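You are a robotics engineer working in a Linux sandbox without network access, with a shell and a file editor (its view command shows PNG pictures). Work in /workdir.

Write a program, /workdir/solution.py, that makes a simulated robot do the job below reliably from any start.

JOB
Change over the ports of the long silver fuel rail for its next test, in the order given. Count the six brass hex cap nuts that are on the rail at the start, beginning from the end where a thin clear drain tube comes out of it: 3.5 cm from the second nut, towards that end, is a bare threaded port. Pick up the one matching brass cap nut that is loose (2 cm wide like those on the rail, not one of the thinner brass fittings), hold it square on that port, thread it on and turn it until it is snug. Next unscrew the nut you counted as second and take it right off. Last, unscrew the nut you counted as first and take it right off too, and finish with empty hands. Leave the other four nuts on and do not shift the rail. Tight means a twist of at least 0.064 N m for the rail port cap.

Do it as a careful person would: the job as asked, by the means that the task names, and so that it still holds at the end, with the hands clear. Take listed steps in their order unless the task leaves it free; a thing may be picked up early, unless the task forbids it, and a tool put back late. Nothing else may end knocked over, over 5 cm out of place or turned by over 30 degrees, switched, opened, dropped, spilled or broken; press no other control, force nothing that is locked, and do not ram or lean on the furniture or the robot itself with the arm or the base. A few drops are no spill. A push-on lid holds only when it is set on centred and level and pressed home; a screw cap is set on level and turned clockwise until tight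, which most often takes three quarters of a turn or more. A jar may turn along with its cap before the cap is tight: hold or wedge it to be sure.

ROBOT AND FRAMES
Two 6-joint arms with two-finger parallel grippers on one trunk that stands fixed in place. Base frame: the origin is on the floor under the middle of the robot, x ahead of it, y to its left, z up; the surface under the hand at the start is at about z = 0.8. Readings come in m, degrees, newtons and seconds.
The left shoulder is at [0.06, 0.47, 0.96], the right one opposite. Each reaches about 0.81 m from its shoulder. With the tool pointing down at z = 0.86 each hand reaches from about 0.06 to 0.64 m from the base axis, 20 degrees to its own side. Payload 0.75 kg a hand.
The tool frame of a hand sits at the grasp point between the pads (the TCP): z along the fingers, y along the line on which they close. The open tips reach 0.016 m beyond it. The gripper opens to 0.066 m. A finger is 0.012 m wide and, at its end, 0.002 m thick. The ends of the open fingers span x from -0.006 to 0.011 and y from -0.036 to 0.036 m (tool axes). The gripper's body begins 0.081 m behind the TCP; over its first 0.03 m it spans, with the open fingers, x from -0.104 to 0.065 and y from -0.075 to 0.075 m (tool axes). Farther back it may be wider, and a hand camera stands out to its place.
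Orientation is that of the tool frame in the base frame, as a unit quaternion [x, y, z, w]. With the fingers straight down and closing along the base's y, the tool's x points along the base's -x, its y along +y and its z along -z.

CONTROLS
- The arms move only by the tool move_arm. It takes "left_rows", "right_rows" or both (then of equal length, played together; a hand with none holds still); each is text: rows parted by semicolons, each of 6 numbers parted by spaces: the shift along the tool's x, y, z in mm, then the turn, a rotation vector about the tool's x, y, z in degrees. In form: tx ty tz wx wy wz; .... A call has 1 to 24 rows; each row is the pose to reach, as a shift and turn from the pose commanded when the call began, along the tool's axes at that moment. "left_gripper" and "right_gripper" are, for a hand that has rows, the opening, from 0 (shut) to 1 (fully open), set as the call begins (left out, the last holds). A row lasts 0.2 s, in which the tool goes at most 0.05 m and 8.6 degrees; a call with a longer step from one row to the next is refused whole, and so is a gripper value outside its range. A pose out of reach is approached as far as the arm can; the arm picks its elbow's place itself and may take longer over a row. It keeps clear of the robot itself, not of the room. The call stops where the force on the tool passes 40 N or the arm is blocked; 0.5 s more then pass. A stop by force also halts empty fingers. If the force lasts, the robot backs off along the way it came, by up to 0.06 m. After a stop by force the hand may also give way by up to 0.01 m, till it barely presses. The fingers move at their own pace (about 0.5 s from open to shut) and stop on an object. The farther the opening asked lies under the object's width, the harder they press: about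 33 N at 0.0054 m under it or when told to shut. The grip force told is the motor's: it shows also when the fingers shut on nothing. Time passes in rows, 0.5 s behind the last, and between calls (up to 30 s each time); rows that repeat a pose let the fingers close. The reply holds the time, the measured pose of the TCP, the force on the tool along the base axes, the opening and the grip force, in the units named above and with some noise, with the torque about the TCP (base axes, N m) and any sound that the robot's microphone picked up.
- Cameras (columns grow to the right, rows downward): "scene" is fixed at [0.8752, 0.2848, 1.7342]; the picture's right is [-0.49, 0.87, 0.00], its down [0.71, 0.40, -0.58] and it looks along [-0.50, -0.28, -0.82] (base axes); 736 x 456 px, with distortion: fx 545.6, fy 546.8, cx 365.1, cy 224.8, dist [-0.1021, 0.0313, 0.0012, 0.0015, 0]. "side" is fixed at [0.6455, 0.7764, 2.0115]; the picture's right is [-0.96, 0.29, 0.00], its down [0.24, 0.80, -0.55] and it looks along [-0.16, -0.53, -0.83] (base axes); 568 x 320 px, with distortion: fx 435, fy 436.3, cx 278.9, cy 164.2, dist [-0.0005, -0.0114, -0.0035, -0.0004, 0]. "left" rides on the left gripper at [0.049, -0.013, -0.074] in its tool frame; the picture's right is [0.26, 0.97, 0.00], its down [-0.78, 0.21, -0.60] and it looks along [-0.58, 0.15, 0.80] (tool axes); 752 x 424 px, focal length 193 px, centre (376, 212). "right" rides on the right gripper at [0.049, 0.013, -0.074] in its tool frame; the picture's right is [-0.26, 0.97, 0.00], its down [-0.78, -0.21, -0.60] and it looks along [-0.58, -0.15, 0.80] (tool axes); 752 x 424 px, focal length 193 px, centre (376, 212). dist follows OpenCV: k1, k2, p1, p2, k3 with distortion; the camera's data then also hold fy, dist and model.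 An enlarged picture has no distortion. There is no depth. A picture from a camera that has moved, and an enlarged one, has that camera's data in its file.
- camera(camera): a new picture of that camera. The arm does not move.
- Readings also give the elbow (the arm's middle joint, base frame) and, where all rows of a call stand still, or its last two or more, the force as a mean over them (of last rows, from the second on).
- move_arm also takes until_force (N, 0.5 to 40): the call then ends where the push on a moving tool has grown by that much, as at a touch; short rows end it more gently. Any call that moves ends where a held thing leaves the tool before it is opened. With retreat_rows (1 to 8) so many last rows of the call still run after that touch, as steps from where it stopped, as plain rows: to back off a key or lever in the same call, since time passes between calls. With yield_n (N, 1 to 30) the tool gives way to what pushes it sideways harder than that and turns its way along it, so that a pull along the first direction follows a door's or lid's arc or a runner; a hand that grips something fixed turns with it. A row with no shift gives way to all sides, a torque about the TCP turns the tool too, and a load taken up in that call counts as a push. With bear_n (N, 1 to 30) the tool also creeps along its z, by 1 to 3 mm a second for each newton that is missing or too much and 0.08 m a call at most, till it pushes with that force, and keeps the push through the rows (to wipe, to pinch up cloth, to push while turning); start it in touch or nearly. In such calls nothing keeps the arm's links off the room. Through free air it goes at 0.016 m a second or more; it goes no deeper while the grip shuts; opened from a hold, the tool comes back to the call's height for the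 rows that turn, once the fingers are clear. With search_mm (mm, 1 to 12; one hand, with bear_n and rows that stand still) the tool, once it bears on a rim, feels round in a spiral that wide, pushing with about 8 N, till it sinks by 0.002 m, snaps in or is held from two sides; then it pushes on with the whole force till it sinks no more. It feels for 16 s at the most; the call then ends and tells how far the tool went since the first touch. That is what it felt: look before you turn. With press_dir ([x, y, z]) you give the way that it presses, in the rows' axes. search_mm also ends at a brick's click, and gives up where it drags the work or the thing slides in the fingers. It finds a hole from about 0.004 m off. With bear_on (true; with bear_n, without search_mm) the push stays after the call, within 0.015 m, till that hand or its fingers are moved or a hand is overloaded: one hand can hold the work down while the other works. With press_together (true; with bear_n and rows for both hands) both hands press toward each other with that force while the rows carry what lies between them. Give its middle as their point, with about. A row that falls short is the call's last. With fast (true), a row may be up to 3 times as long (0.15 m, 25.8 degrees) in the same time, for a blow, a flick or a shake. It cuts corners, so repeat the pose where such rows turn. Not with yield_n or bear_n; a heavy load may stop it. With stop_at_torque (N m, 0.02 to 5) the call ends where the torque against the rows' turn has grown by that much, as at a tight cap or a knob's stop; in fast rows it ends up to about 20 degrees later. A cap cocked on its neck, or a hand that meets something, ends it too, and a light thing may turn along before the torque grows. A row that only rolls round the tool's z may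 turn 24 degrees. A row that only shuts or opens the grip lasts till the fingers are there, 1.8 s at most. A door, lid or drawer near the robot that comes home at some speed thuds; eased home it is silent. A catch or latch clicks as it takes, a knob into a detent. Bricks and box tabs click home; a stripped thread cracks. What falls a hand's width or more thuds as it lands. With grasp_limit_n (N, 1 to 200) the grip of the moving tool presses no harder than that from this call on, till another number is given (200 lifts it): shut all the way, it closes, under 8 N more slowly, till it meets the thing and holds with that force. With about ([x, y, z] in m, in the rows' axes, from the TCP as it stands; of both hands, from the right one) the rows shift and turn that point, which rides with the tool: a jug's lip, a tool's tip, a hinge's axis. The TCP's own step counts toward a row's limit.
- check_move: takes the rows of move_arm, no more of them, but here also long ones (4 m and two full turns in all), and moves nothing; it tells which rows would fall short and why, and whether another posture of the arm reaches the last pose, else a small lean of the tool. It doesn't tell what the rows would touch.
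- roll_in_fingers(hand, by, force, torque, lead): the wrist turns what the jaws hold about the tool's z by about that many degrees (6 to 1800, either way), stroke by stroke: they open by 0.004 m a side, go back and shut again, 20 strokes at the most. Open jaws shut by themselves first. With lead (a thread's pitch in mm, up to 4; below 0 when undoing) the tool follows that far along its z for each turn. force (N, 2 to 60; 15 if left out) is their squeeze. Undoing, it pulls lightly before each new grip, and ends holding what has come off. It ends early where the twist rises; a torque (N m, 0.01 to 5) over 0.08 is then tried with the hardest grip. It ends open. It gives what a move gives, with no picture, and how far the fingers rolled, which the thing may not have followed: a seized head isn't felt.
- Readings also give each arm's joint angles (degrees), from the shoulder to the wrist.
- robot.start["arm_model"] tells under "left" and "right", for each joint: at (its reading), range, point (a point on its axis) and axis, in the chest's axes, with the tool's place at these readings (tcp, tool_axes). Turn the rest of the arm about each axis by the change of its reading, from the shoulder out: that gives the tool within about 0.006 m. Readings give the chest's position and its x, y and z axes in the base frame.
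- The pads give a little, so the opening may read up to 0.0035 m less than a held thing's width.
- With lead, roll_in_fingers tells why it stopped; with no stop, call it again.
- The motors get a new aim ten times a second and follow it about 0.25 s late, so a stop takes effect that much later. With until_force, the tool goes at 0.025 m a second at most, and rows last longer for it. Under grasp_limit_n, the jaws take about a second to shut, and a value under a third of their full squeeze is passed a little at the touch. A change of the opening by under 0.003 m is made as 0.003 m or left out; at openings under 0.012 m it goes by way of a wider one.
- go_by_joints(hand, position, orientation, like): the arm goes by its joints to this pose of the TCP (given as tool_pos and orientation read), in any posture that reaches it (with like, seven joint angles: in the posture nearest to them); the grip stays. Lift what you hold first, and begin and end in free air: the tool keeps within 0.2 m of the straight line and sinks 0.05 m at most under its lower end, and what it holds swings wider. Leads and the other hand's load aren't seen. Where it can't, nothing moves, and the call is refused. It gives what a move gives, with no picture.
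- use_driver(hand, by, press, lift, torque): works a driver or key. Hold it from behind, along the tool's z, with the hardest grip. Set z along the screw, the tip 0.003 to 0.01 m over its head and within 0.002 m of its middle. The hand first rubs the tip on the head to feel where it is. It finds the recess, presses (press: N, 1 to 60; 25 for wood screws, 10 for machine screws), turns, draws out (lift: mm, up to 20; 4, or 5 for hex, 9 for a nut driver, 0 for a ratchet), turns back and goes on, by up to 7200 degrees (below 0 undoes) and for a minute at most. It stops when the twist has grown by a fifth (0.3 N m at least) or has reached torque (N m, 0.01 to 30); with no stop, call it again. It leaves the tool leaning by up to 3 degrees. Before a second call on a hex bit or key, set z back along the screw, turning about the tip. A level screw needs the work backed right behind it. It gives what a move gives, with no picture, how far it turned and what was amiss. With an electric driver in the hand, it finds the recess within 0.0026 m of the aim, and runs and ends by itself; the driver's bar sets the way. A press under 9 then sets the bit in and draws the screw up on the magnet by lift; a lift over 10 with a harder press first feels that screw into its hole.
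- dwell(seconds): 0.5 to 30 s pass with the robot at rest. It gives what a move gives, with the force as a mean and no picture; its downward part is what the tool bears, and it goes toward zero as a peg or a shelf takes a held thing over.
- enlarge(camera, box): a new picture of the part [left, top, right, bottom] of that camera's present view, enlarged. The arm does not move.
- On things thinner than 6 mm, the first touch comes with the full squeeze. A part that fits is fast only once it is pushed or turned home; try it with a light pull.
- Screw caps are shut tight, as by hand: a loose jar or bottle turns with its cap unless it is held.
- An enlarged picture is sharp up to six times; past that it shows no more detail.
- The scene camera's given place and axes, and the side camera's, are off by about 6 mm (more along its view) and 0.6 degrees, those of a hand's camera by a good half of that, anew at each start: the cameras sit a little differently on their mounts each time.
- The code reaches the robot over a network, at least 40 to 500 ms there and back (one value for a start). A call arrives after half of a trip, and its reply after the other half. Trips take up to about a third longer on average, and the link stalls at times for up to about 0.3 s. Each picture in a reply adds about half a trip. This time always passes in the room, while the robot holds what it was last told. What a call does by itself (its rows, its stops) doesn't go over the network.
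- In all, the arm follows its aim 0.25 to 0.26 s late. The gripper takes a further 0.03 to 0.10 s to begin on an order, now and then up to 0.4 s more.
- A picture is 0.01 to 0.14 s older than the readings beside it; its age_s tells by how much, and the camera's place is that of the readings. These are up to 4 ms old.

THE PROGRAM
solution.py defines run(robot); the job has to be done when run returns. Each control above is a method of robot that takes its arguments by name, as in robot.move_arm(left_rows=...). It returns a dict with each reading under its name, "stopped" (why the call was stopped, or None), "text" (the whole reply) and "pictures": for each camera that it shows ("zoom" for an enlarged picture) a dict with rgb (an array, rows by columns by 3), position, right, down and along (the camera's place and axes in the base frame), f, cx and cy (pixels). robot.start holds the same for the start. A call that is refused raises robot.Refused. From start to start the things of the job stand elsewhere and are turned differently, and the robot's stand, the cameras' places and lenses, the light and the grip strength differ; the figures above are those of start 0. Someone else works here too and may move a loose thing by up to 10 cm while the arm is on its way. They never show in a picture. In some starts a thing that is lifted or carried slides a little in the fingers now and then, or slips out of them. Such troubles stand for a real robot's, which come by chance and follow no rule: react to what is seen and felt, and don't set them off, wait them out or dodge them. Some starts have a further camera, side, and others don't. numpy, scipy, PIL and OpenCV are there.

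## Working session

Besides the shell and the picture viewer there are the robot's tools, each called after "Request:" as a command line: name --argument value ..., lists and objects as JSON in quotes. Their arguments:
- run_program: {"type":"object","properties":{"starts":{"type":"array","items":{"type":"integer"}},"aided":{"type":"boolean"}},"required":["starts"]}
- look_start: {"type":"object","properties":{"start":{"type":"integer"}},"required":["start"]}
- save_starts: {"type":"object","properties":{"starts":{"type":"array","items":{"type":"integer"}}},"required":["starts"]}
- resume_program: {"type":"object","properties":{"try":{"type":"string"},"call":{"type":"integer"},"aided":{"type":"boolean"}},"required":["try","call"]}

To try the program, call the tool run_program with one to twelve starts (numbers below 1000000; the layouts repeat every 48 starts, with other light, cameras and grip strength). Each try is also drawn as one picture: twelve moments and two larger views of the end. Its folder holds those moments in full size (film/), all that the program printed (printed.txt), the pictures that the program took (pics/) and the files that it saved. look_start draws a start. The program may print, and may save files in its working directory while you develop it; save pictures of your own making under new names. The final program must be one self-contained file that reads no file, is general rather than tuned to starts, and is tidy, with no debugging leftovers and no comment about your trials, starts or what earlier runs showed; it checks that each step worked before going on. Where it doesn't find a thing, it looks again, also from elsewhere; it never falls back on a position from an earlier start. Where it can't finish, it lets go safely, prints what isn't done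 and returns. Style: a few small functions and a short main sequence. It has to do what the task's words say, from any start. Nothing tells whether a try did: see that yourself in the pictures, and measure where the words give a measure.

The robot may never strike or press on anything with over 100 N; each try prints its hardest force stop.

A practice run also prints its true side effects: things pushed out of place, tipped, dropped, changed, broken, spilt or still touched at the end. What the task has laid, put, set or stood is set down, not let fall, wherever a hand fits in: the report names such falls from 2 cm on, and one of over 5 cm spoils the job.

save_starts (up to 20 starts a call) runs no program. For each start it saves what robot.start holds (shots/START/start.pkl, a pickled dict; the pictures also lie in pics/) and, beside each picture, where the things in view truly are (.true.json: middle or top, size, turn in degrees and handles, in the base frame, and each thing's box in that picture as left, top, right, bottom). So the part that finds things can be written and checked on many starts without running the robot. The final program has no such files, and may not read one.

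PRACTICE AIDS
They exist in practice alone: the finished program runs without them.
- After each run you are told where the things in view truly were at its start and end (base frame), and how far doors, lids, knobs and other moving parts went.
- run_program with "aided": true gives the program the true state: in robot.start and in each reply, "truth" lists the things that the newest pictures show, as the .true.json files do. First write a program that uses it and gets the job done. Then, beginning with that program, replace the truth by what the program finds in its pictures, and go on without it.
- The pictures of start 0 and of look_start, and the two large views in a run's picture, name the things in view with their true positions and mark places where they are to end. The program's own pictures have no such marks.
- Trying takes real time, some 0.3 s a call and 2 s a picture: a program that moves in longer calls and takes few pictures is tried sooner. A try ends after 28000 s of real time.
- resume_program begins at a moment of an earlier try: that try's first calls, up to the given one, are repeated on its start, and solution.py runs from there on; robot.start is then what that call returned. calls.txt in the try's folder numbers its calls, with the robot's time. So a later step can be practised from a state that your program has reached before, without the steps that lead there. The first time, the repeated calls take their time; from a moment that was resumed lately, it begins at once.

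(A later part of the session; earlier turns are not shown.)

Request:
run_program --starts '[17,5,8,12]' --aided true

```text
start 17: the program ran to its end; ended at 40 s after 28 calls; force stops 0; side effects: none; picture: runs/008_start17/film.png
truly, at the start (base frame, m): fuel rail assembly middle [0.513, -0.033, 0.844], turned 0.0 degrees; rail port cap middle [0.35, -0.1, 0.811], turned -90.0 degrees; holder drain tube middle [0.536, -0.066, 0.845]; rail port cap middle [0.597, -0.15, 0.879], turned 0.0 degrees; rail port cap middle [0.597, -0.187, 0.879], turned 0.0 degrees; rail port cap middle [0.598, -0.264, 0.879], turned 0.0 degrees; rail port cap middle [0.598, -0.3, 0.879], turned 0.0 degrees; rail port cap middle [0.595, -0.002, 0.879], turned 0.0 degrees; rail port cap middle [0.593, 0.18, 0.879], turned 0.0 degrees
truly, at the end (base frame, m): fuel rail assembly middle [0.513, -0.033, 0.844], turned 0.0 degrees; rail port cap middle [0.593, 0.18, 0.879], turned 0.0 degrees; rail port cap middle [0.595, -0.002, 0.879], turned 0.0 degrees; two-clip lead housing middle [0.701, 0.216, 0.808], turned -179.0 degrees; A15 lead housing middle [0.738, 0.222, 0.808], turned -180.0 degrees; small centring ring middle [0.734, 0.021, 0.807], turned -90.0 degrees; A14 lead housing middle [0.777, 0.225, 0.808], turned 172.0 degrees; sensor lead plug middle [0.799, 0.213, 0.806], turned 179.0 degrees; short cap screw middle [0.789, 0.046, 0.808], turned -90.0 degrees; short cap screw middle [0.807, 0.047, 0.808], turned -90.0 degrees; rail drain tube middle [0.762, 0.29, 0.822]; A12 lead housing middle [0.82, 0.218, 0.808], turned 172.0 degrees; short cap screw middle [0.827, 0.05, 0.808], turned -90.0 degrees; two-clip lead middle [0.711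, 0.325, 0.803]; two-clip lead middle [0.704, 0.327, 0.802]; A15 unit injector lead middle [0.745, 0.322, 0.804]
truly, parts that move: clip jaw lever turns from 0 (shut) to 26 (open) degrees: -0 at the start, -0 to -0 on the way, -0 at the end; clip jaw lever turns from 0 (shut) to 26 (open) degrees: -0 at the start, -0 to -0 on the way, -0 at the end; socket latch button slides from 0 (shut) to 4 (open) mm: -0 at the start, -0 to -0 on the way, -0 at the end; clip jaw lever turns from 0 (shut) to 26 (open) degrees: -0 at the start, -0 to -0 on the way, -0 at the end
. 45.  0. 91.  0.] 
   again t 12.9 err [-1.2  0.4 -2.9] 0.5 lead [0.17, -0.54, -0.22, -0.09, 0.46, -0.2] q [29. 42. 46. -0. 92. -0.] 
go t 13.7 err [-1.6 -0.4 -0.9] 0.2 lead [0.15, -2.74, -0.17, 0.12, -0.06, 0.39] q [29. 40. 50.  0. 90. -0.] 
   again t 14.5 err [ 1.4 -0.1  0.6] 0.5 lead [0.02, -0.19, -1.07, -0.11, 0.66, -0.06] q [29. 41. 48. -0. 91.  0.] 
go t 15.3 err [ 1.4 -0.6  2.1] 0.2 lead [-0.19, -0.85, -0.37, 0.12, 0.15, -0.25] q [29. 41. 47.  0. 92. -0.] 
   again t 16.1 err [2.9 0.1 1.2] 0.5 lead [-0.18, -3.11, 0.82, -0.2, -0.97, 0.07] q [29. 41. 47. -0. 92. -0.] 
go t 16.9 err [0.5 0.6 1. ] 0.5 lead [-0.11, -3.05, 0.43, -0.08, -0.46, 0.27] q [29. 40. 49. -0. 90. -0.] 
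   again t 17.7 err [ 1.1 -0.1  4.5] 0.7 lead [0.01, -0.72, -1.21, 0.15, 0.7, -0.05] q [29. 40. 49.  0. 91.  0.] 
arc -30 0 t 21.9 err [ 0.3 -0.5  5.9] 0.7 lead [0.18, -2.87, -0.26, -0.56, -0.2, 0.34] q [29. 42. 56.  0. 34. -0.] 
arc 0 30 t 23.5 err [-1.3  0.5 -1.1] 0.2 lead [0.25, -0.05, -1.57, -0.65, 0.71, 0.24] q [ 36.  50.  43. -34.  53.  50.] 
arc 30 -30 t 26.1 err [ 0.1 -1.2 -0.2] 0.4 lead [-0.23, -0.15, -1.51, 0.58, 0.62, -0.22] q [ 21.  50.  42.  34.  53. -50.] 
arc -30 0 t 27.7 err [ 0.3 -0.6 -0.2] 0.3 lead [0.17, -2.96, -0.16, -0.47, -0.18, 0.31] q [29. 43. 56. -0. 35. -0.] 
arc 0 30 t 29.4 err [0.5 0.4 1.1] 0.3 lead [0.16, -0.25, -1.2, -0.31, 0.49, 0.06] q [ 36.  50.  41. -34.  53.  50.] 
arc 30 -30 t 32.0 err [-0.   0.4 -0.5] 0.1 lead [-0.2, -0.18, -1.44, 0.49, 0.7, -0.2] q [ 21.  50.  42.  34.  53. -50.] 
   again t 32.8 err [ 0.5 -0.6 -0.2] 0.5 lead [-0.03, -0.72, -0.38, 0.02, -0.12, 0.01] q [ 21.  51.  41.  34.  54. -50.] 
   again t 33.6 err [-0.3 -0.8 -1.4] 0.5 lead [0.06, -3.25, 0.19, 0.2, -0.66, 0.08] q [ 21.  50.  42.  34.  53. -50.] 
   up t 34.4 err [-0.4  1.2  0.7] 0.4 lead [0.11, -2.77, -0.62, -0.18, -0.02, -0.08] q [ 21.  49.  44.  34.  52. -50.] 
   up t 35.1 err [-0.3 -1.1  1.6] 0.3 lead [0.11, -0.29, -0.85, 0.66, 0.04, -0.22] q [ 21.  49.  42.  34.  53. -49.] 
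   up t 35.9 err [ 0.1 -0.9 -0.3] 0.2 lead [-0.25, -1.11, 0.09, 0.63, -0.39, -0.29] q [ 21.  49.  42.  34.  53. -50.] 
dwell t 39.5 err [ 0.  -0.5 -1.2] 0.3 lead [-0.21, -1.2, 0.14, 0.63, -0.47, -0.26] q [ 21.  50.  42.  34.  53. -50.] 
[[-0.2, -2.96, -1.44, -0.31, -0.18, -0.2], [0.16, -0.18, -0.16, 0.49, 0.7, 0.06]]
['stopped', 'text', '4.24 times; it has an f, cx and cy of its own', 'truth', 'pictures']
REAL 28 s {'go_by_joints': (2, 3), 'move_arm': (24, 22), 'dwell': (1, 2), 'enlarge': (1, 2)}

start 5: the program ran to its end; ended at 42 s after 28 calls; force stops 0; side effects: none; picture: runs/008_start5/film.png
truly, at the start (base frame, m): fuel rail assembly middle [0.58, 0.213, 0.844], turned -180.0 degrees; rail drain tube middle [0.334, -0.107, 0.808]; rail port cap middle [0.4, 0.0, 0.811], turned -90.0 degrees; rail port cap middle [0.5, 0.0, 0.879], turned -180.0 degrees; rail port cap middle [0.496, 0.33, 0.879], turned -180.0 degrees; rail port cap middle [0.498, 0.182, 0.879], turned -180.0 degrees; rail port cap middle [0.496, 0.366, 0.879], turned -180.0 degrees; rail port cap middle [0.495, 0.443, 0.879], turned -180.0 degrees; holder drain tube middle [0.557, 0.246, 0.845]; rail port cap middle [0.494, 0.48, 0.879], turned -180.0 degrees
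truly, at the end (base frame, m): fuel rail assembly middle [0.58, 0.213, 0.844], turned -180.0 degrees; rail port cap middle [0.5, 0.0, 0.879], turned -180.0 degrees; rail port cap middle [0.498, 0.182, 0.879], turned -180.0 degrees; rail port cap middle [0.4, 0.0, 0.811], turned -90.0 degrees; rail port cap middle [0.494, 0.48, 0.879], turned -180.0 degrees; rail port cap middle [0.495, 0.443, 0.879], turned -180.0 degrees; rail port cap middle [0.496, 0.366, 0.879], turned -180.0 degrees; holder drain tube middle [0.557, 0.246, 0.845]; rail port cap middle [0.496, 0.33, 0.879], turned -180.0 degrees; rail drain tube middle [0.334, -0.107, 0.808]; large centring ring middle [0.783, 0.018, 0.807], turned -90.0 degrees; small centring ring middle [0.784, 0.121, 0.807], turned -90.0 degrees; drilled centring ring middle [0.789, -0.095, 0.807], turned -90.0 degrees; short cap screw middle [0.839, 0.146, 0.808], turned -90.0 degrees; short cap screw middle [0.857, 0.147, 0.808], turned -90.0 degrees; short cap screw middle [0.877, 0.15, 0.808], turned -90.0 degrees
truly, parts that move: socket latch button slides from 0 (shut) to 4 (open) mm: -0 at the start, -0 to -0 on the way, -0 at the end; test key slides from 0 (shut) to 2 (open) mm: -0 at the start, -0 to -0 on the way, -0 at the end
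0. 91. -0.] 
   again t 14.0 err [ 0.3 -0.2  2.2] 0.4 lead [-0.25, -0.31, -1.04, -0.0, 0.32, -0.04] q [47. 42. 45. -0. 93.  0.] 
go t 14.8 err [ 0.8 -0.2 -0.7] 0.3 lead [-0.08, -3.51, 1.21, 0.01, -0.76, -0.02] q [47. 41. 48. -0. 92. -0.] 
   again t 15.7 err [-0.7  0.5  0.4] 0.1 lead [0.01, -3.24, 0.8, -0.01, -0.58, 0.32] q [47. 40. 49.  0. 91. -0.] 
go t 16.5 err [ 2.1 -0.5  3.1] 1.0 lead [-0.06, -1.36, -1.12, -0.15, 0.11, 0.04] q [47. 40. 48. -0. 91.  0.] 
   again t 17.4 err [2.2 0.1 6.7] 1.0 lead [0.1, -1.04, -0.42, 0.21, 0.07, -0.32] q [47. 40. 47. -0. 92.  0.] 
go t 18.3 err [-4.1  0.7 -3.4] 1.0 lead [-0.09, -0.79, 0.1, 0.06, -0.29, -0.2] q [47. 40. 50.  0. 91. -0.] 
   again t 19.2 err [1.8 0.3 4.2] 0.9 lead [-0.18, -0.43, -0.89, -0.2, 0.07, 0.16] q [47. 40. 49. -0. 90.  0.] 
arc -30 0 t 23.3 err [-3.2  0.8 -8.9] 0.8 lead [-0.31, -2.9, -0.31, 0.74, 0.06, -0.67] q [47. 43. 57. -1. 34.  1.] 
arc 0 30 t 25.0 err [-1.  -0.8 -0.2] 0.1 lead [-0.25, 0.04, -1.65, 0.61, 0.47, -0.31] q [ 39.  50.  43.  34.  52. -50.] 
arc 30 -30 t 27.7 err [ 1.  -1.2 -0.5] 0.6 lead [0.2, -0.21, -1.49, -0.3, 0.62, 0.08] q [ 54.  50.  42. -35.  53.  50.] 
arc -30 0 t 29.5 err [ 0.7 -0.6  0.8] 0.4 lead [-0.08, -2.96, -0.14, -0.12, 0.13, 0.2] q [47. 43. 56.  1. 35. -1.] 
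arc 0 30 t 31.2 err [-0.4  0.3 -0.4] 0.7 lead [-0.26, -0.29, -1.13, 0.83, 0.25, -0.39] q [ 40.  50.  41.  33.  53. -49.] 
arc 30 -30 t 33.9 err [-1.5  0.6 -0.4] 0.2 lead [0.17, 0.26, -2.24, -0.18, 0.75, -0.14] q [ 54.  50.  43. -34.  52.  50.] 
   again t 34.7 err [ 0.4  1.8 -0.1] 0.3 lead [-0.18, -0.13, -1.37, 0.11, 0.15, -0.12] q [ 54.  51.  41. -33.  53.  49.] 
   again t 35.6 err [-0.1 -0.5 -2.5] 0.4 lead [-0.17, -2.8, 0.18, -0.56, -0.17, 0.24] q [ 54.  50.  42. -33.  53.  49.] 
   up t 36.6 err [-0.5  0.3 -2. ] 0.5 lead [-0.0, -3.2, 0.26, -0.03, -0.49, -0.01] q [ 54.  50.  43. -34.  53.  50.] 
   up t 37.6 err [-0.8  2.9 -3.2] 0.8 lead [-0.38, -3.3, 0.14, 0.13, -0.58, -0.4] q [ 54.  49.  43. -33.  53.  50.] 
   up t 38.5 err [ 0.5 -0.4  6. ] 0.7 lead [-0.28, -2.72, -0.78, -0.25, -0.15, -0.24] q [ 54.  49.  43. -34.  52.  49.] 
dwell t 42.2 err [ 0.5 -1.1  7.6] 0.8 lead [-0.19, -2.58, -0.75, -0.45, -0.15, -0.02] q [ 54.  49.  43. -34.  52.  49.] 
[[-0.26, -2.96, -2.24, -0.18, 0.13, -0.39], [0.17, 0.26, -0.14, 0.83, 0.75, -0.14]]
['stopped', 'text', '4.24 times; it has an f, cx and cy of its own', 'truth', 'pictures']
REAL 28 s {'go_by_joints': (2, 2), 'move_arm': (24, 23), 'dwell': (1, 2), 'enlarge': (1, 1)}

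start 8: the program ran to its end; ended at 46 s after 28 calls; force stops 0; side effects: none; picture: runs/008_start8/film.png
truly, at the start (base frame, m): fuel rail assembly middle [0.47, -0.021, 0.844], turned 2.0 degrees; rail port cap middle [0.543, 0.194, 0.879], turned 2.0 degrees; rail port cap middle [0.3, -0.15, 0.811], turned -90.0 degrees; rail port cap middle [0.551, 0.013, 0.879], turned 2.0 degrees; holder drain tube middle [0.494, -0.053, 0.845]; rail port cap middle [0.558, -0.136, 0.879], turned 2.0 degrees; rail port cap middle [0.559, -0.172, 0.879], turned 2.0 degrees; rail port cap middle [0.563, -0.249, 0.879], turned 2.0 degrees; two-clip lead housing middle [0.651, 0.166, 0.808], turned -179.0 degrees; rail port cap middle [0.565, -0.285, 0.879], turned 2.0 degrees; A15 lead housing middle [0.688, 0.172, 0.808], turned -180.0 degrees; two-clip lead middle [0.655, 0.277, 0.802]; two-clip lead middle [0.661, 0.275, 0.803]; small centring ring middle [0.684, -0.029, 0.807], turned -90.0 degrees
truly, at the end (base frame, m): fuel rail assembly middle [0.47, -0.021, 0.844], turned 2.0 degrees; rail port cap middle [0.543, 0.194, 0.879], turned 2.0 degrees; two-clip lead housing middle [0.651, 0.166, 0.808], turned -179.0 degrees; rail port cap middle [0.551, 0.013, 0.879], turned 2.0 degrees; A15 lead housing middle [0.688, 0.172, 0.808], turned -180.0 degrees; A14 lead housing middle [0.727, 0.174, 0.808], turned 172.0 degrees; sensor lead plug middle [0.749, 0.163, 0.806], turned 179.0 degrees; A12 lead housing middle [0.77, 0.168, 0.808], turned 172.0 degrees; small centring ring middle [0.684, -0.029, 0.807], turned -90.0 degrees; short cap screw middle [0.739, -0.005, 0.808], turned -90.0 degrees; short cap screw middle [0.757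, -0.003, 0.808], turned -90.0 degrees; two-clip lead middle [0.661, 0.275, 0.803]; sensor lead middle [0.739, 0.251, 0.804]; A15 unit injector lead middle [0.695, 0.271, 0.804]; two-clip lead middle [0.655, 0.277, 0.802]; rail drain tube middle [0.71, 0.287, 0.822]
truly, parts that move: clip jaw lever turns from 0 (shut) to 26 (open) degrees: -0 at the start, -0 to -0 on the way, -0 at the end; clip jaw lever turns from 0 (shut) to 26 (open) degrees: -0 at the start, -0 to -0 on the way, -0 at the end; socket latch button slides from 0 (shut) to 4 (open) mm: -0 at the start, -0 to -0 on the way, -0 at the end; clip jaw lever turns from 0 (shut) to 26 (open) degrees: -0 at the start, -0 to -0 on the way, -0 at the end
, 0.3] q [30. 42. 46. -0. 92. -0.] 
   again t 14.4 err [ 0.7 -0.6  0.4] 0.1 lead [-0.22, 0.09, -1.68, 0.16, 0.77, 0.14] q [30. 42. 45.  0. 93.  0.] 
go t 15.4 err [-1.  -0.2  0.1] 0.2 lead [-0.19, -2.41, -0.99, 0.02, 0.33, -0.41] q [30. 40. 49.  0. 91. -0.] 
   again t 16.4 err [ 3.3 -0.3  7.5] 1.4 lead [0.01, -0.67, -1.41, -0.32, 0.54, -0.11] q [30. 40. 48.  0. 91. -0.] 
go t 17.4 err [1.  0.4 1.1] 0.2 lead [0.1, -0.13, -0.66, -0.26, 0.49, 0.38] q [30. 41. 48. -0. 92. -0.] 
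   again t 18.6 err [0.2 0.1 0.2] 0.3 lead [0.07, -0.62, -0.47, 0.2, 0.11, 0.06] q [30. 41. 48. -0. 92.  0.] 
go t 19.6 err [ 0.2 -0.5  3.5] 0.1 lead [-0.11, -1.34, 0.29, 0.09, -0.57, -0.45] q [30. 41. 48.  0. 92.  0.] 
   again t 20.7 err [0.9 0.5 0.6] 0.6 lead [-0.06, -1.76, 0.62, -0.28, -0.63, 0.17] q [30. 41. 48.  0. 91. -1.] 
arc -30 0 t 25.2 err [3.7 0.4 2.2] 0.7 lead [0.22, -3.2, 0.13, -0.85, -0.46, 0.86] q [30. 43. 55.  1. 35. -1.] 
arc 0 30 t 27.2 err [-0.2  1.  -1.1] 0.5 lead [0.2, -0.09, -1.42, -0.16, 0.6, -0.11] q [ 37.  50.  42. -35.  53.  50.] 
arc 30 -30 t 30.0 err [ 0.3 -0.2  1.2] 0.7 lead [-0.2, -0.01, -1.59, 0.37, 0.76, 0.07] q [ 22.  50.  42.  35.  53. -51.] 
arc -30 0 t 31.8 err [-1.3 -0.3  0.2] 0.3 lead [0.27, -2.82, -0.54, -0.75, -0.11, 0.47] q [30. 42. 56.  1. 34. -0.] 
arc 0 30 t 33.6 err [0.7 0.3 0.5] 0.4 lead [0.19, -0.44, -0.74, -0.45, 0.18, 0.47] q [ 37.  51.  41. -34.  53.  50.] 
arc 30 -30 t 36.5 err [0.1 0.9 0.5] 0.4 lead [-0.14, -0.4, -0.73, 0.42, 0.22, -0.28] q [ 22.  50.  42.  34.  53. -49.] 
   again t 37.6 err [-0.2 -0.8  0.8] 0.3 lead [0.16, -0.28, -0.82, 0.22, 0.27, 0.12] q [ 22.  50.  42.  34.  53. -50.] 
   again t 38.6 err [-0.1  0.7 -2. ] 0.5 lead [-0.04, -0.52, -0.51, 0.13, 0.02, 0.04] q [ 22.  50.  41.  33.  53. -49.] 
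   up t 39.6 err [-0.4  0.5 -1.5] 0.4 lead [0.02, -2.93, -0.63, -0.12, -0.23, 0.33] q [ 22.  50.  43.  34.  53. -50.] 
   up t 40.6 err [0.4 2.  0.2] 0.5 lead [0.32, -2.78, -1.09, -0.51, 0.27, 0.95] q [ 22.  49.  43.  34.  52. -50.] 
   up t 41.6 err [-0.3 -0.8  1.8] 0.4 lead [0.16, -1.77, -0.77, 0.14, -0.04, 0.04] q [ 22.  49.  42.  33.  53. -49.] 
dwell t 45.4 err [-0.2 -1.3  2.9] 0.3 lead [0.11, -1.7, -0.71, 0.16, -0.06, 0.06] q [ 23.  49.  42.  33.  53. -49.] 
[[-0.14, -2.82, -0.73, -0.45, -0.11, -0.28], [0.19, -0.4, -0.54, 0.42, 0.22, 0.47]]
['stopped', 'text', '4.24 times; it has an f, cx and cy of its own', 'truth', 'pictures']
REAL 30 s {'go_by_joints': (2, 3), 'move_arm': (24, 24), 'dwell': (1, 2), 'enlarge': (1, 1)}

start 12: the program ran to its end; ended at 49 s after 28 calls; force stops 0; side effects: none; picture: runs/008_start12/film.png
truly, at the start (base frame, m): fuel rail assembly middle [0.514, 0.074, 0.844], turned 177.0 degrees; rail port cap middle [0.423, -0.134, 0.879], turned 177.0 degrees; rail drain tube middle [0.246, -0.225, 0.838]; rail port cap middle [0.437, 0.196, 0.879], turned 177.0 degrees; rail port cap middle [0.438, 0.232, 0.879], turned 177.0 degrees; rail port cap middle [0.35, 0.0, 0.811], turned -90.0 degrees; rail port cap middle [0.43, 0.047, 0.879], turned 177.0 degrees; rail port cap middle [0.441, 0.309, 0.879], turned 177.0 degrees; rail port cap middle [0.443, 0.345, 0.879], turned 177.0 degrees; holder drain tube middle [0.493, 0.108, 0.845]
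truly, at the end (base frame, m): fuel rail assembly middle [0.514, 0.074, 0.844], turned 177.0 degrees; rail port cap middle [0.43, 0.047, 0.879], turned 177.0 degrees; holder drain tube middle [0.493, 0.108, 0.845]; rail port cap middle [0.423, -0.134, 0.879], turned 177.0 degrees; rail port cap middle [0.443, 0.345, 0.879], turned 177.0 degrees; large centring ring middle [0.733, 0.018, 0.807], turned -90.0 degrees; rail port cap middle [0.441, 0.309, 0.879], turned 177.0 degrees; rail port cap middle [0.437, 0.196, 0.879], turned 177.0 degrees; drilled centring ring middle [0.739, -0.095, 0.807], turned -90.0 degrees; small centring ring middle [0.734, 0.121, 0.807], turned -90.0 degrees; rail port cap middle [0.35, 0.0, 0.811], turned -90.0 degrees; rail port cap middle [0.438, 0.232, 0.879], turned 177.0 degrees; short cap screw middle [0.789, 0.145, 0.808], turned -90.0 degrees; short cap screw middle [0.807, 0.147, 0.808], turned -90.0 degrees; short cap screw middle [0.827, 0.15, 0.808], turned -90.0 degrees; bracket base plate middle [0.87, -0.02, 0.81], turned -90.0 degrees
truly, parts that move: clip jaw lever turns from 0 (shut) to 26 (open) degrees: -0 at the start, -0 to -0 on the way, -0 at the end; clip jaw lever turns from 0 (shut) to 26 (open) degrees: -0 at the start, -0 to -0 on the way, -0 at the end; socket latch button slides from 0 (shut) to 4 (open) mm: -0 at the start, -0 to -0 on the way, -0 at the end; test key slides from 0 (shut) to 2 (open) mm: -0 at the start, -0 to -0 on the way, -0 at the end; clip jaw lever turns from 0 (shut) to 26 (open) degrees: -0 at the start, -0 to -0 on the way, -0 at the end; power key slides from 0 (shut) to 2 (open) mm: -0 at the start, -0 to -0 on the way, -0 at the end; ohm key slides from 0 (shut) to 2 (open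) mm: -0 at the start, -0 to -0 on the way, -0 at the end
43. 42. 45.  0. 93. -0.] 
   again t 15.6 err [-0.3  0.5 -5. ] 0.5 lead [0.31, -2.53, 0.7, -0.26, -0.68, 0.41] q [43. 42. 46.  0. 92. -0.] 
go t 16.7 err [ 0.5  0.1 -0.9] 0.1 lead [0.11, -3.52, 1.08, -0.26, -0.81, 0.32] q [43. 41. 48. -0. 91.  0.] 
   again t 17.9 err [-1.4 -0.3 -0.4] 0.1 lead [0.03, -2.98, 0.03, -0.22, 0.13, -0.27] q [43. 40. 50. -0. 90.  0.] 
go t 19.1 err [2.7 0.  2. ] 0.4 lead [0.02, -0.59, -0.12, 0.07, -0.11, 0.02] q [43. 41. 46. -0. 93. -0.] 
   again t 20.2 err [ 0.8 -0.7 -1.4] 0.2 lead [0.03, -3.57, 1.17, 0.09, -0.71, 0.59] q [43. 41. 48.  0. 92. -0.] 
go t 21.3 err [-0.1 -1.1  0.3] 0.4 lead [0.15, -3.27, 0.69, -0.22, -0.43, 0.39] q [43. 40. 49.  0. 90.  0.] 
   again t 22.4 err [ 2.3 -1.8 10.7] 1.1 lead [0.25, -1.22, -0.31, 0.04, -0.04, -0.07] q [43. 40. 47. -0. 92. -0.] 
arc -30 0 t 27.0 err [-2.9 -0.3 -4.7] 0.8 lead [-0.2, -3.16, 0.14, 0.69, -0.3, -0.62] q [43. 42. 57. -0. 35.  0.] 
arc 0 30 t 29.2 err [-1.4  1.1 -0.3] 0.6 lead [-0.21, -0.03, -1.44, 0.52, 0.5, -0.08] q [ 35.  50.  42.  34.  53. -50.] 
arc 30 -30 t 32.1 err [0.8 0.  0.1] 0.6 lead [0.07, -0.32, -1.02, -0.39, 0.33, 0.45] q [ 50.  50.  41. -34.  53.  49.] 
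arc -30 0 t 34.0 err [-0.  -0.4  0.2] 0.6 lead [-0.29, -3.06, -0.11, 1.18, 0.01, -1.1] q [43. 43. 56. -1. 34.  1.] 
arc 0 30 t 36.1 err [0.1 0.8 1.8] 0.9 lead [-0.11, -0.57, -0.4, 0.29, -0.32, -0.3] q [ 35.  50.  41.  35.  53. -50.] 
arc 30 -30 t 39.1 err [-0.9 -0.2 -0.1] 0.6 lead [0.22, 0.29, -2.12, -0.42, 1.02, -0.06] q [ 50.  49.  44. -34.  52.  50.] 
   again t 40.3 err [-0.3 -0.2 -0.6] 0.3 lead [0.18, 0.13, -1.9, -0.3, 0.7, -0.28] q [ 50.  50.  42. -34.  53.  50.] 
   again t 41.4 err [-0.   0.6 -7.1] 0.6 lead [-0.1, -1.38, -0.64, 0.34, 0.11, -0.06] q [ 50.  51.  42. -34.  53.  49.] 
   up t 42.5 err [-0.2  0.3 -2.9] 0.5 lead [-0.12, -3.39, 0.17, 0.01, -0.07, -0.15] q [ 50.  50.  42. -34.  53.  50.] 
   up t 43.6 err [-0.9 -0.6  0.4] 0.5 lead [-0.1, -3.06, -0.4, -0.22, 0.11, 0.01] q [ 50.  49.  43. -34.  53.  49.] 
   up t 44.8 err [ 0.4 -0.7 14.1] 1.1 lead [0.07, -0.63, -0.56, -0.15, -0.2, 0.28] q [ 50.  49.  41. -33.  54.  49.] 
dwell t 48.6 err [ 0.6 -0.6 14.5] 1.2 lead [0.07, -0.68, -0.39, -0.23, -0.24, 0.23] q [ 50.  49.  41. -33.  54.  49.] 
[[-0.11, -3.06, -2.12, -0.42, 0.01, -0.3], [0.22, 0.29, -0.11, 0.29, 1.02, -0.06]]
['stopped', 'text', '4.24 times; it has an f, cx and cy of its own', 'truth', 'pictures']
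REAL 69 s {'go_by_joints': (2, 6), 'move_arm': (24, 57), 'dwell': (1, 5), 'enlarge': (1, 1)}
```

```bash
cd /workdir && ls -la . src dev runs && cat src/a_geom.py
```

```text
.:
total 56
drwxr-xr-x  8 agent agent  4096 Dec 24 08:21 .
drwxr-xr-x 22 root  root   4096 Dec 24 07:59 ..
drwxr-xr-x  2 agent agent  4096 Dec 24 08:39 dev
drwxr-xr-x  2 agent agent  4096 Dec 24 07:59 pics
drwxr-xr-x 11 agent agent  4096 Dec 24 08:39 runs
drwxr-xr-x 38 agent agent  4096 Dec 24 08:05 shots
-rw-r--r--  1 agent agent 23936 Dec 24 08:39 solution.py
drwxr-xr-x  2 agent agent  4096 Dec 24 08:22 src
drwxr-xr-x  3 agent agent  4096 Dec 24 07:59 start0

dev:
total 3648
drwxr-xr-x 2 agent agent    4096 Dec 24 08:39 .
drwxr-xr-x 8 agent agent    4096 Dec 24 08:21 ..
-rw-r--r-- 1 agent agent    3391 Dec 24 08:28 dbg.py
-rw-r--r-- 1 agent agent    1425 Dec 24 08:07 e1.py
-rw-r--r-- 1 agent agent    1790 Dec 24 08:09 e2.py
-rw-r--r-- 1 agent agent     667 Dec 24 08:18 e3.py
-rw-r--r-- 1 agent agent     922 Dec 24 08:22 e4.py
-rw-r--r-- 1 agent agent    1593 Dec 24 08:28 e5.py
-rw-r--r-- 1 agent agent    1449 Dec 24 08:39 e6.py
-rw-r--r-- 1 agent agent    1481 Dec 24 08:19 fing.py
-rw-r--r-- 1 agent agent    2666 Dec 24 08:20 fing2.py
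-rw-r--r-- 1 agent agent     586 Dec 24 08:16 kin.py
-rw-r--r-- 1 agent agent    2724 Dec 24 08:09 lib0.py
-rw-r--r-- 1 agent agent 1025879 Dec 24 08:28 m.png
-rw-r--r-- 1 agent agent 2621212 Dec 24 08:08 m2.png
-rw-r--r-- 1 agent agent     766 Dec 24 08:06 mont.py
-rw-r--r-- 1 agent agent     874 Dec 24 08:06 ov.py
-rw-r--r-- 1 agent agent     917 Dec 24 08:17 rect.py
-rw-r--r-- 1 agent agent    5611 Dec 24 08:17 shape.py
-rw-r--r-- 1 agent agent     687 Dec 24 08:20 shape2.py
-rw-r--r-- 1 agent agent    1247 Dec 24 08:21 t1.py
-rw-r--r-- 1 agent agent    1184 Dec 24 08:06 truth.py

runs:
total 44
drwxr-xr-x 11 agent agent 4096 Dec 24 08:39 .
drwxr-xr-x  8 agent agent 4096 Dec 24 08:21 ..
drwxr-xr-x  4 agent agent 4096 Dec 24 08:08 003_start3
drwxr-xr-x  4 agent agent 4096 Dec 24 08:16 004_start3
drwxr-xr-x  4 agent agent 4096 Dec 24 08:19 005_start28
drwxr-xr-x  4 agent agent 4096 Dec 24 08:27 006_start3
drwxr-xr-x  4 agent agent 4096 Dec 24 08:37 007_start3
drwxr-xr-x  4 agent agent 4096 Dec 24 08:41 008_start12
drwxr-xr-x  4 agent agent 4096 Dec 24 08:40 008_start17
drwxr-xr-x  4 agent agent 4096 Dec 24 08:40 008_start5
drwxr-xr-x  4 agent agent 4096 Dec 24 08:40 008_start8

src:
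total 32
drwxr-xr-x 2 agent agent 4096 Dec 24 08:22 .
drwxr-xr-x 8 agent agent 4096 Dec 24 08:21 ..
-rw-r--r-- 1 agent agent 3363 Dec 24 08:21 a_geom.py
-rw-r--r-- 1 agent agent 8558 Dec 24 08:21 b_fit.py
-rw-r--r-- 1 agent agent 7175 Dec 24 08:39 c_hand.py
"""Change over the fuel rail's ports: cap the bare port, then take off the second and first nuts."""
import cv2
import numpy as np
from scipy.spatial.transform import Rotation

MM = 0.001
UP = np.array([0.0, 0.0, 1.0])


class Unfinished(Exception):
    """A step could not be done."""


# ---------------------------------------------------------------- geometry

def unit(v):
    return v / np.linalg.norm(v, axis=-1, keepdims=True)


def spin(vector):
    """Rotation matrix of a rotation vector in degrees."""
    return cv2.Rodrigues(np.radians(np.asarray(vector, float)))[0]


def turn_of(rot):
    """Rotation vector, in degrees, of a rotation matrix."""
    return Rotation.from_matrix(rot[:3, :3]).as_rotvec(degrees=True)


def swing(a, b):
    """The least rotation that takes direction a to direction b."""
    axis = np.cross(a, b)
    return spin(unit(axis + 1e-12) * np.degrees(np.arctan2(np.linalg.norm(axis), a @ b)))


def frame(rot=np.eye(3), pos=(0, 0, 0)):
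    pose = np.eye(4)
    pose[:3, :3], pose[:3, 3] = rot, pos
    return pose


def inverse(pose):
    return np.linalg.inv(pose)


def apply(pose, points):
    return np.asarray(points) @ pose[:3, :3].T + pose[:3, 3]


def about(rot, point):
    return frame(rot, point - rot @ point)


def raised(pose, height):
    return frame(pos=height * UP) @ pose


def heading(v):
    return np.degrees(np.arctan2(v[1], v[0]))


def wrap(angle, period=360):
    return (angle + period / 2) % period - period / 2


def angle_between(a, b):
    return np.degrees(np.arccos(np.clip(unit(a) @ unit(b), -1, 1)))


class View:
    """A picture without distortion, and the pose of its camera."""

    def __init__(self, rgb, lens, pose):
        self.rgb, self.lens, self.pose, self.eye = rgb, lens, pose, pose[:3, 3]

    @classmethod
    def of(cls, pic):
        lens = np.array([[pic["f"], 0, pic["cx"]], [0, pic.get("fy", pic["f"]), pic["cy"]], [0, 0, 1]])
        rgb = np.ascontiguousarray(pic["rgb"], np.uint8)
        if pic.get("dist") is not None:
            rgb = cv2.undistort(rgb, lens, np.array(pic["dist"], float))
        axes = spin(turn_of(np.array([pic["right"], pic["down"], pic["along"]]).T))
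        return cls(rgb, lens, frame(axes, pic["position"]))

    def pixels(self, points):
        p = apply(inverse(self.pose), points) @ self.lens.T
        return p[..., :2] / np.maximum(p[..., 2:], 1e-6)

    def rays(self, pixels):
        p = np.insert(np.asarray(pixels, float), 2, 1, axis=-1)
        return unit(p @ inverse(self.lens).T @ self.pose[:3, :3].T)

    def at_height(self, pixels, z):
        ray = self.rays(pixels)
        return self.eye + ray * (z - self.eye[2]) / np.minimum(ray[..., 2:], -1e-3)

    def aimed(self, point, half, grain):
        """The view turned to a point: `half` m to each side, `grain` m to the pixel."""
        n = int(half / grain)
        f = np.linalg.norm(point - self.eye) / grain
        lens = np.array([[f, 0, n], [0, f, n], [0, 0, 1]])
        rot = swing(self.pose[:3, 2], point - self.eye) @ self.pose[:3, :3]
        soft = cv2.GaussianBlur(self.rgb, (0, 0), max(0.3, 0.4 * self.lens[0, 0] / f))
        warp = lens @ rot.T @ self.pose[:3, :3] @ inverse(self.lens)
        rgb = cv2.warpPerspective(soft, warp, (2 * n + 1, 2 * n + 1), borderMode=cv2.BORDER_REPLICATE)
        return View(rgb, lens, frame(rot, self.eye))
```

```bash
cd /workdir && cat src/b_fit.py
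```

```text
# ---------------------------------------------------------------- shapes (mm) and their fitting
# An edge is an array of rows: a point on it and the edge's direction there.

def ring(radius, z, n):
    a = np.arange(n) * 2 * np.pi / n
    return np.c_[radius * np.cos(a), radius * np.sin(a), np.full(n, z), -np.sin(a), np.cos(a), 0 * a]


def line(a, b, n):
    step = np.subtract(b, a)
    return np.c_[a + step * (np.arange(n)[:, None] + 0.5) / n, np.tile(unit(step), (n, 1))]


def outline(eye, low, high, n):
    """Both outlines of a cone between two (radius, z) circles."""
    slope = (high[0] - low[0]) / (high[1] - low[1])
    side = np.arccos(np.clip((low[0] + slope * (eye[2] - low[1])) / np.hypot(*eye[:2]), -1, 1))
    return np.vstack([line(*[[r * np.cos(a), r * np.sin(a), z] for r, z in (low, high)], n)
                      for a in np.arctan2(eye[1], eye[0]) + np.array([-side, side])])


def in_profile(p, heights, radii):
    return np.hypot(p[..., 0], p[..., 1]) < np.interp(p[..., 2] + 0.1, heights, radii, 0, 0) - 0.15


class Nut:
    """Hex cap nut; the origin is under its middle, and x points out of a flat."""
    middle = np.array([0, 0, 12]) * MM
    yaws = range(0, 60, 10)

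    @staticmethod
    def edges(eye):
        flat = [line([8.5, 4.9, 1], [8.5, 4.9, 12.1], 14)]
        flat += [line([8.5, y, corner], [8.5, 0, centre], 6)
                 for y in (-4.9, 4.9) for corner, centre in ((1, 0.25), (12.1, 12.85))]
        flats = [np.vstack(flat) @ np.kron(np.eye(2), spin(60 * k * UP)) for k in range(6)]
        return np.vstack(flats + [
            ring(2.1, 22, 24), ring(4.05, 21.5, 36), ring(4.05, 18.9, 36), ring(5.6, 18.5, 48),
            ring(7.95, 13.1, 48), outline(eye, (4.05, 18.9), (4.05, 21.5), 3),
            outline(eye, (7.95, 13.1), (7.25, 16.1), 3), outline(eye, (7.25, 16.1), (5.6, 18.5), 3)])

    @staticmethod
    def inside(p):
        normals = np.array([spin(60 * k * UP)[0] for k in range(3)])
        return (np.abs(p @ normals.T).max(-1) < 8.4) & in_profile(
            p, [0, 1, 12.1, 13.1, 16.1, 18.5, 18.9, 21.5, 22], [8.5, 9.8, 9.8, 7.95, 7.25, 5.6, 4.05, 4.05, 2.1])


class Port:
    """Bare threaded port; the origin is where a seated nut has its own."""
    middle = np.array([0, 0, 4]) * MM
    yaws = [0]

    @staticmethod
    def edges(eye):
        return np.vstack([ring(3.42, 9.7, 36), ring(5.83, 9.7, 48), ring(6.54, -4.6, 48),
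                          ring(9.48, -5.2, 60), outline(eye, (6.54, -4.6), (6.54, 8.85), 16)])

    @staticmethod
    def inside(p):
        return in_profile(p, [-13, -5.2, -4.6, 8.85, 9.7], [10.5, 9.48, 6.54, 6.54, 5.83])


class Fingers:
    """The two fingertips at a given opening, in the tool frame."""
    middle = np.array([3, 0, 8]) * MM
    yaws = [0]

    def __init__(self, width):
        self.half = width / MM / 2

    def edges(self, eye):
        y = self.half
        one = np.vstack([line([8.7, y, 16], [-1.15, y, 15.85], 16),
                         line([-1.15, y, 15.85], [-10.1, y + 2.4, -9.15], 24),
                         line([8.7, y + 1.65, 16], [12.6, y + 10.5, -4], 24)])
        return np.vstack([one, one * [1, -1, 1, 1, -1, 1]])

    def inside(self, p):
        x, y, back = p[..., 0], np.abs(p[..., 1]) - self.half, 16 - p[..., 2]
        return ((back > 0.2) & (x > -0.9 - 0.358 * back) & (x < 8.5 + 0.195 * back)
                & (y > 0.2 + 0.096 * back) & (y < 1.4 + 0.443 * back))


def seen_edges(view, shape, pose, screens=()):
    """The shape's edges that neither it nor the screens, (shape, pose) pairs, hide."""
    edges = shape.edges(apply(inverse(pose), view.eye) / MM)
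    points = apply(pose, edges[:, :3] * MM)
    sight = points[:, None] + unit(view.eye - points)[:, None] * np.geomspace(0.5, 50, 30)[:, None] * MM
    clear = np.ones(len(edges), bool)
    for solid, place in [(shape, pose), *screens]:
        clear &= ~solid.inside(apply(inverse(place), sight) / MM).any(1)
    return edges[clear]


def drawn(view, edges, pose):
    """Pixels of edge points, and the edges' normals in the picture."""
    at = view.pixels(apply(pose, edges[:, :3] * MM))
    along = view.pixels(apply(pose, (edges[:, :3] + 0.01 * edges[:, 3:]) * MM)) - at
    return at, unit(along[:, ::-1] * [1, -1] + 1e-12)


def sample(image, at):
    return cv2.remap(image, at.astype(np.float32), None, cv2.INTER_LINEAR)


def edge_field(rgb, blur):
    """Per pixel: the gradient's doubled direction (two numbers, 1 long on a clear edge) and strength."""
    soft = cv2.GaussianBlur(np.sqrt(rgb.astype(np.float32)), (0, 0), blur)
    gx, gy = cv2.Sobel(soft, -1, 1, 0), cv2.Sobel(soft, -1, 0, 1)
    power = (gx * gx + gy * gy).sum(2)
    scale = power + max(1.0, 3 * np.percentile(power, 40))
    return np.dstack([(gx * gx - gy * gy).sum(2) / scale, (2 * gx * gy).sum(2) / scale, np.sqrt(power)])


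def doubled(normals):
    return np.c_[normals[:, 0] ** 2 - normals[:, 1] ** 2, 2 * normals.prod(1)]


def rough_poses(view, shape, guess, reach, screens, size):
    """The poses within reach of the guess whose edges agree best with the picture."""
    grain, middle = 0.3 * MM, apply(guess, shape.middle)
    near = view.aimed(middle, size + reach, grain)
    field = cv2.GaussianBlur(edge_field(near.rgb, 0.7)[..., :2], (0, 0), 0.9)
    n, centre = int(size / grain), near.lens[0, 2]
    away = unit(middle - view.eye)
    found = []
    for yaw in shape.yaws:
        turned = guess @ frame(spin(yaw * UP))
        edges = seen_edges(near, shape, turned, screens if reach < 6 * MM else ())
        for depth in np.linspace(-reach, reach, 1 + 2 * int(reach / (4 * MM) + 1)):
            pose = frame(pos=depth * away) @ turned
            at, normals = drawn(near, edges, pose)
            at = np.clip(np.rint(at - centre + n).astype(int), 0, 2 * n)
            pattern = np.zeros((2 * n + 1, 2 * n + 1, 2), np.float32)
            np.add.at(pattern, (at[:, 1], at[:, 0]), doubled(normals))
            _, score, _, best = cv2.minMaxLoc(cv2.matchTemplate(field, pattern, cv2.TM_CCORR))
            there = view.eye + near.rays(np.add(best, n)) * (np.linalg.norm(middle - view.eye) + depth)
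            found.append((score / max(len(edges), 1), frame(pos=there - middle) @ turned))
    return [pose for _, pose in sorted(found, key=lambda item: -item[0])[:6]]


def refined(view, field, shape, pose, screens, give):
    """Pull the shape's edges onto the picture's; returns the agreement (up to 1) and the pose."""
    start = pose
    per_mm = view.lens[0, 0] * MM / np.linalg.norm(apply(pose, shape.middle) - view.eye)
    stiffness = np.array([0.02] * 3 + [1 / give] * 2 + [0.02 if shape is Nut else 1 / give])
    for count, span in enumerate([0.9, 0.8, 0.6, 0.5, 0.4, 0.3, 0.25, 0.2, 0.2, 0.2]):
        if count % 4 == 0:
            edges = seen_edges(view, shape, pose, screens)
        if len(edges) < 30:
            return 0.0, pose
        span = max(span * per_mm, 1.5)
        at, normals = drawn(view, edges, pose)
        steps = np.linspace(-span, span, 31)
        got = sample(field, at[:, None] + normals[:, None] * steps[:, None])
        match = np.maximum((got[..., :2] * doubled(normals)[:, None]).sum(2), 0) ** 2
        best = (match * np.sqrt(got[..., 2]) * np.exp(-0.4 * (steps / span) ** 2)).argmax(1)
        trust = match[np.arange(len(best)), best] * (best % 30 > 0)

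        def nudged(d):
            return pose @ frame(pos=d[:3] * MM) @ about(spin(d[3:]), shape.middle)

        slope = np.array([((view.pixels(apply(nudged(d), edges[:, :3] * MM)) - at) * normals).sum(1)
                          for d in 0.01 * np.eye(6)]).T / 0.01
        drift, move = np.r_[0, 0, 0, turn_of(inverse(start) @ pose)], np.zeros(6)
        for _ in range(4):
            weight = np.sqrt(trust / (1 + (3 * (steps[best] - slope @ move) / span) ** 2))
            move = np.linalg.lstsq(np.vstack([slope * weight[:, None], np.diag(stiffness)]),
                                   np.r_[steps[best] * weight, -stiffness * drift], rcond=None)[0]
        pose = nudged(move)
    at, normals = drawn(view, edges, pose)
    return float((sample(field, at[None])[0, :, :2] * doubled(normals)).sum(1).mean()), pose


def fit(view, shape, guess, reach, screens=(), give=5.0, size=17 * MM):
    """Find a shape within `reach` m and some `give` degrees of a guess: (agreement, pose)."""
    field = edge_field(view.rgb, 1.0)
    return max((refined(view, field, shape, pose, screens, give)
                for pose in rough_poses(view, shape, guess, reach, screens, size)), key=lambda r: r[0])
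```

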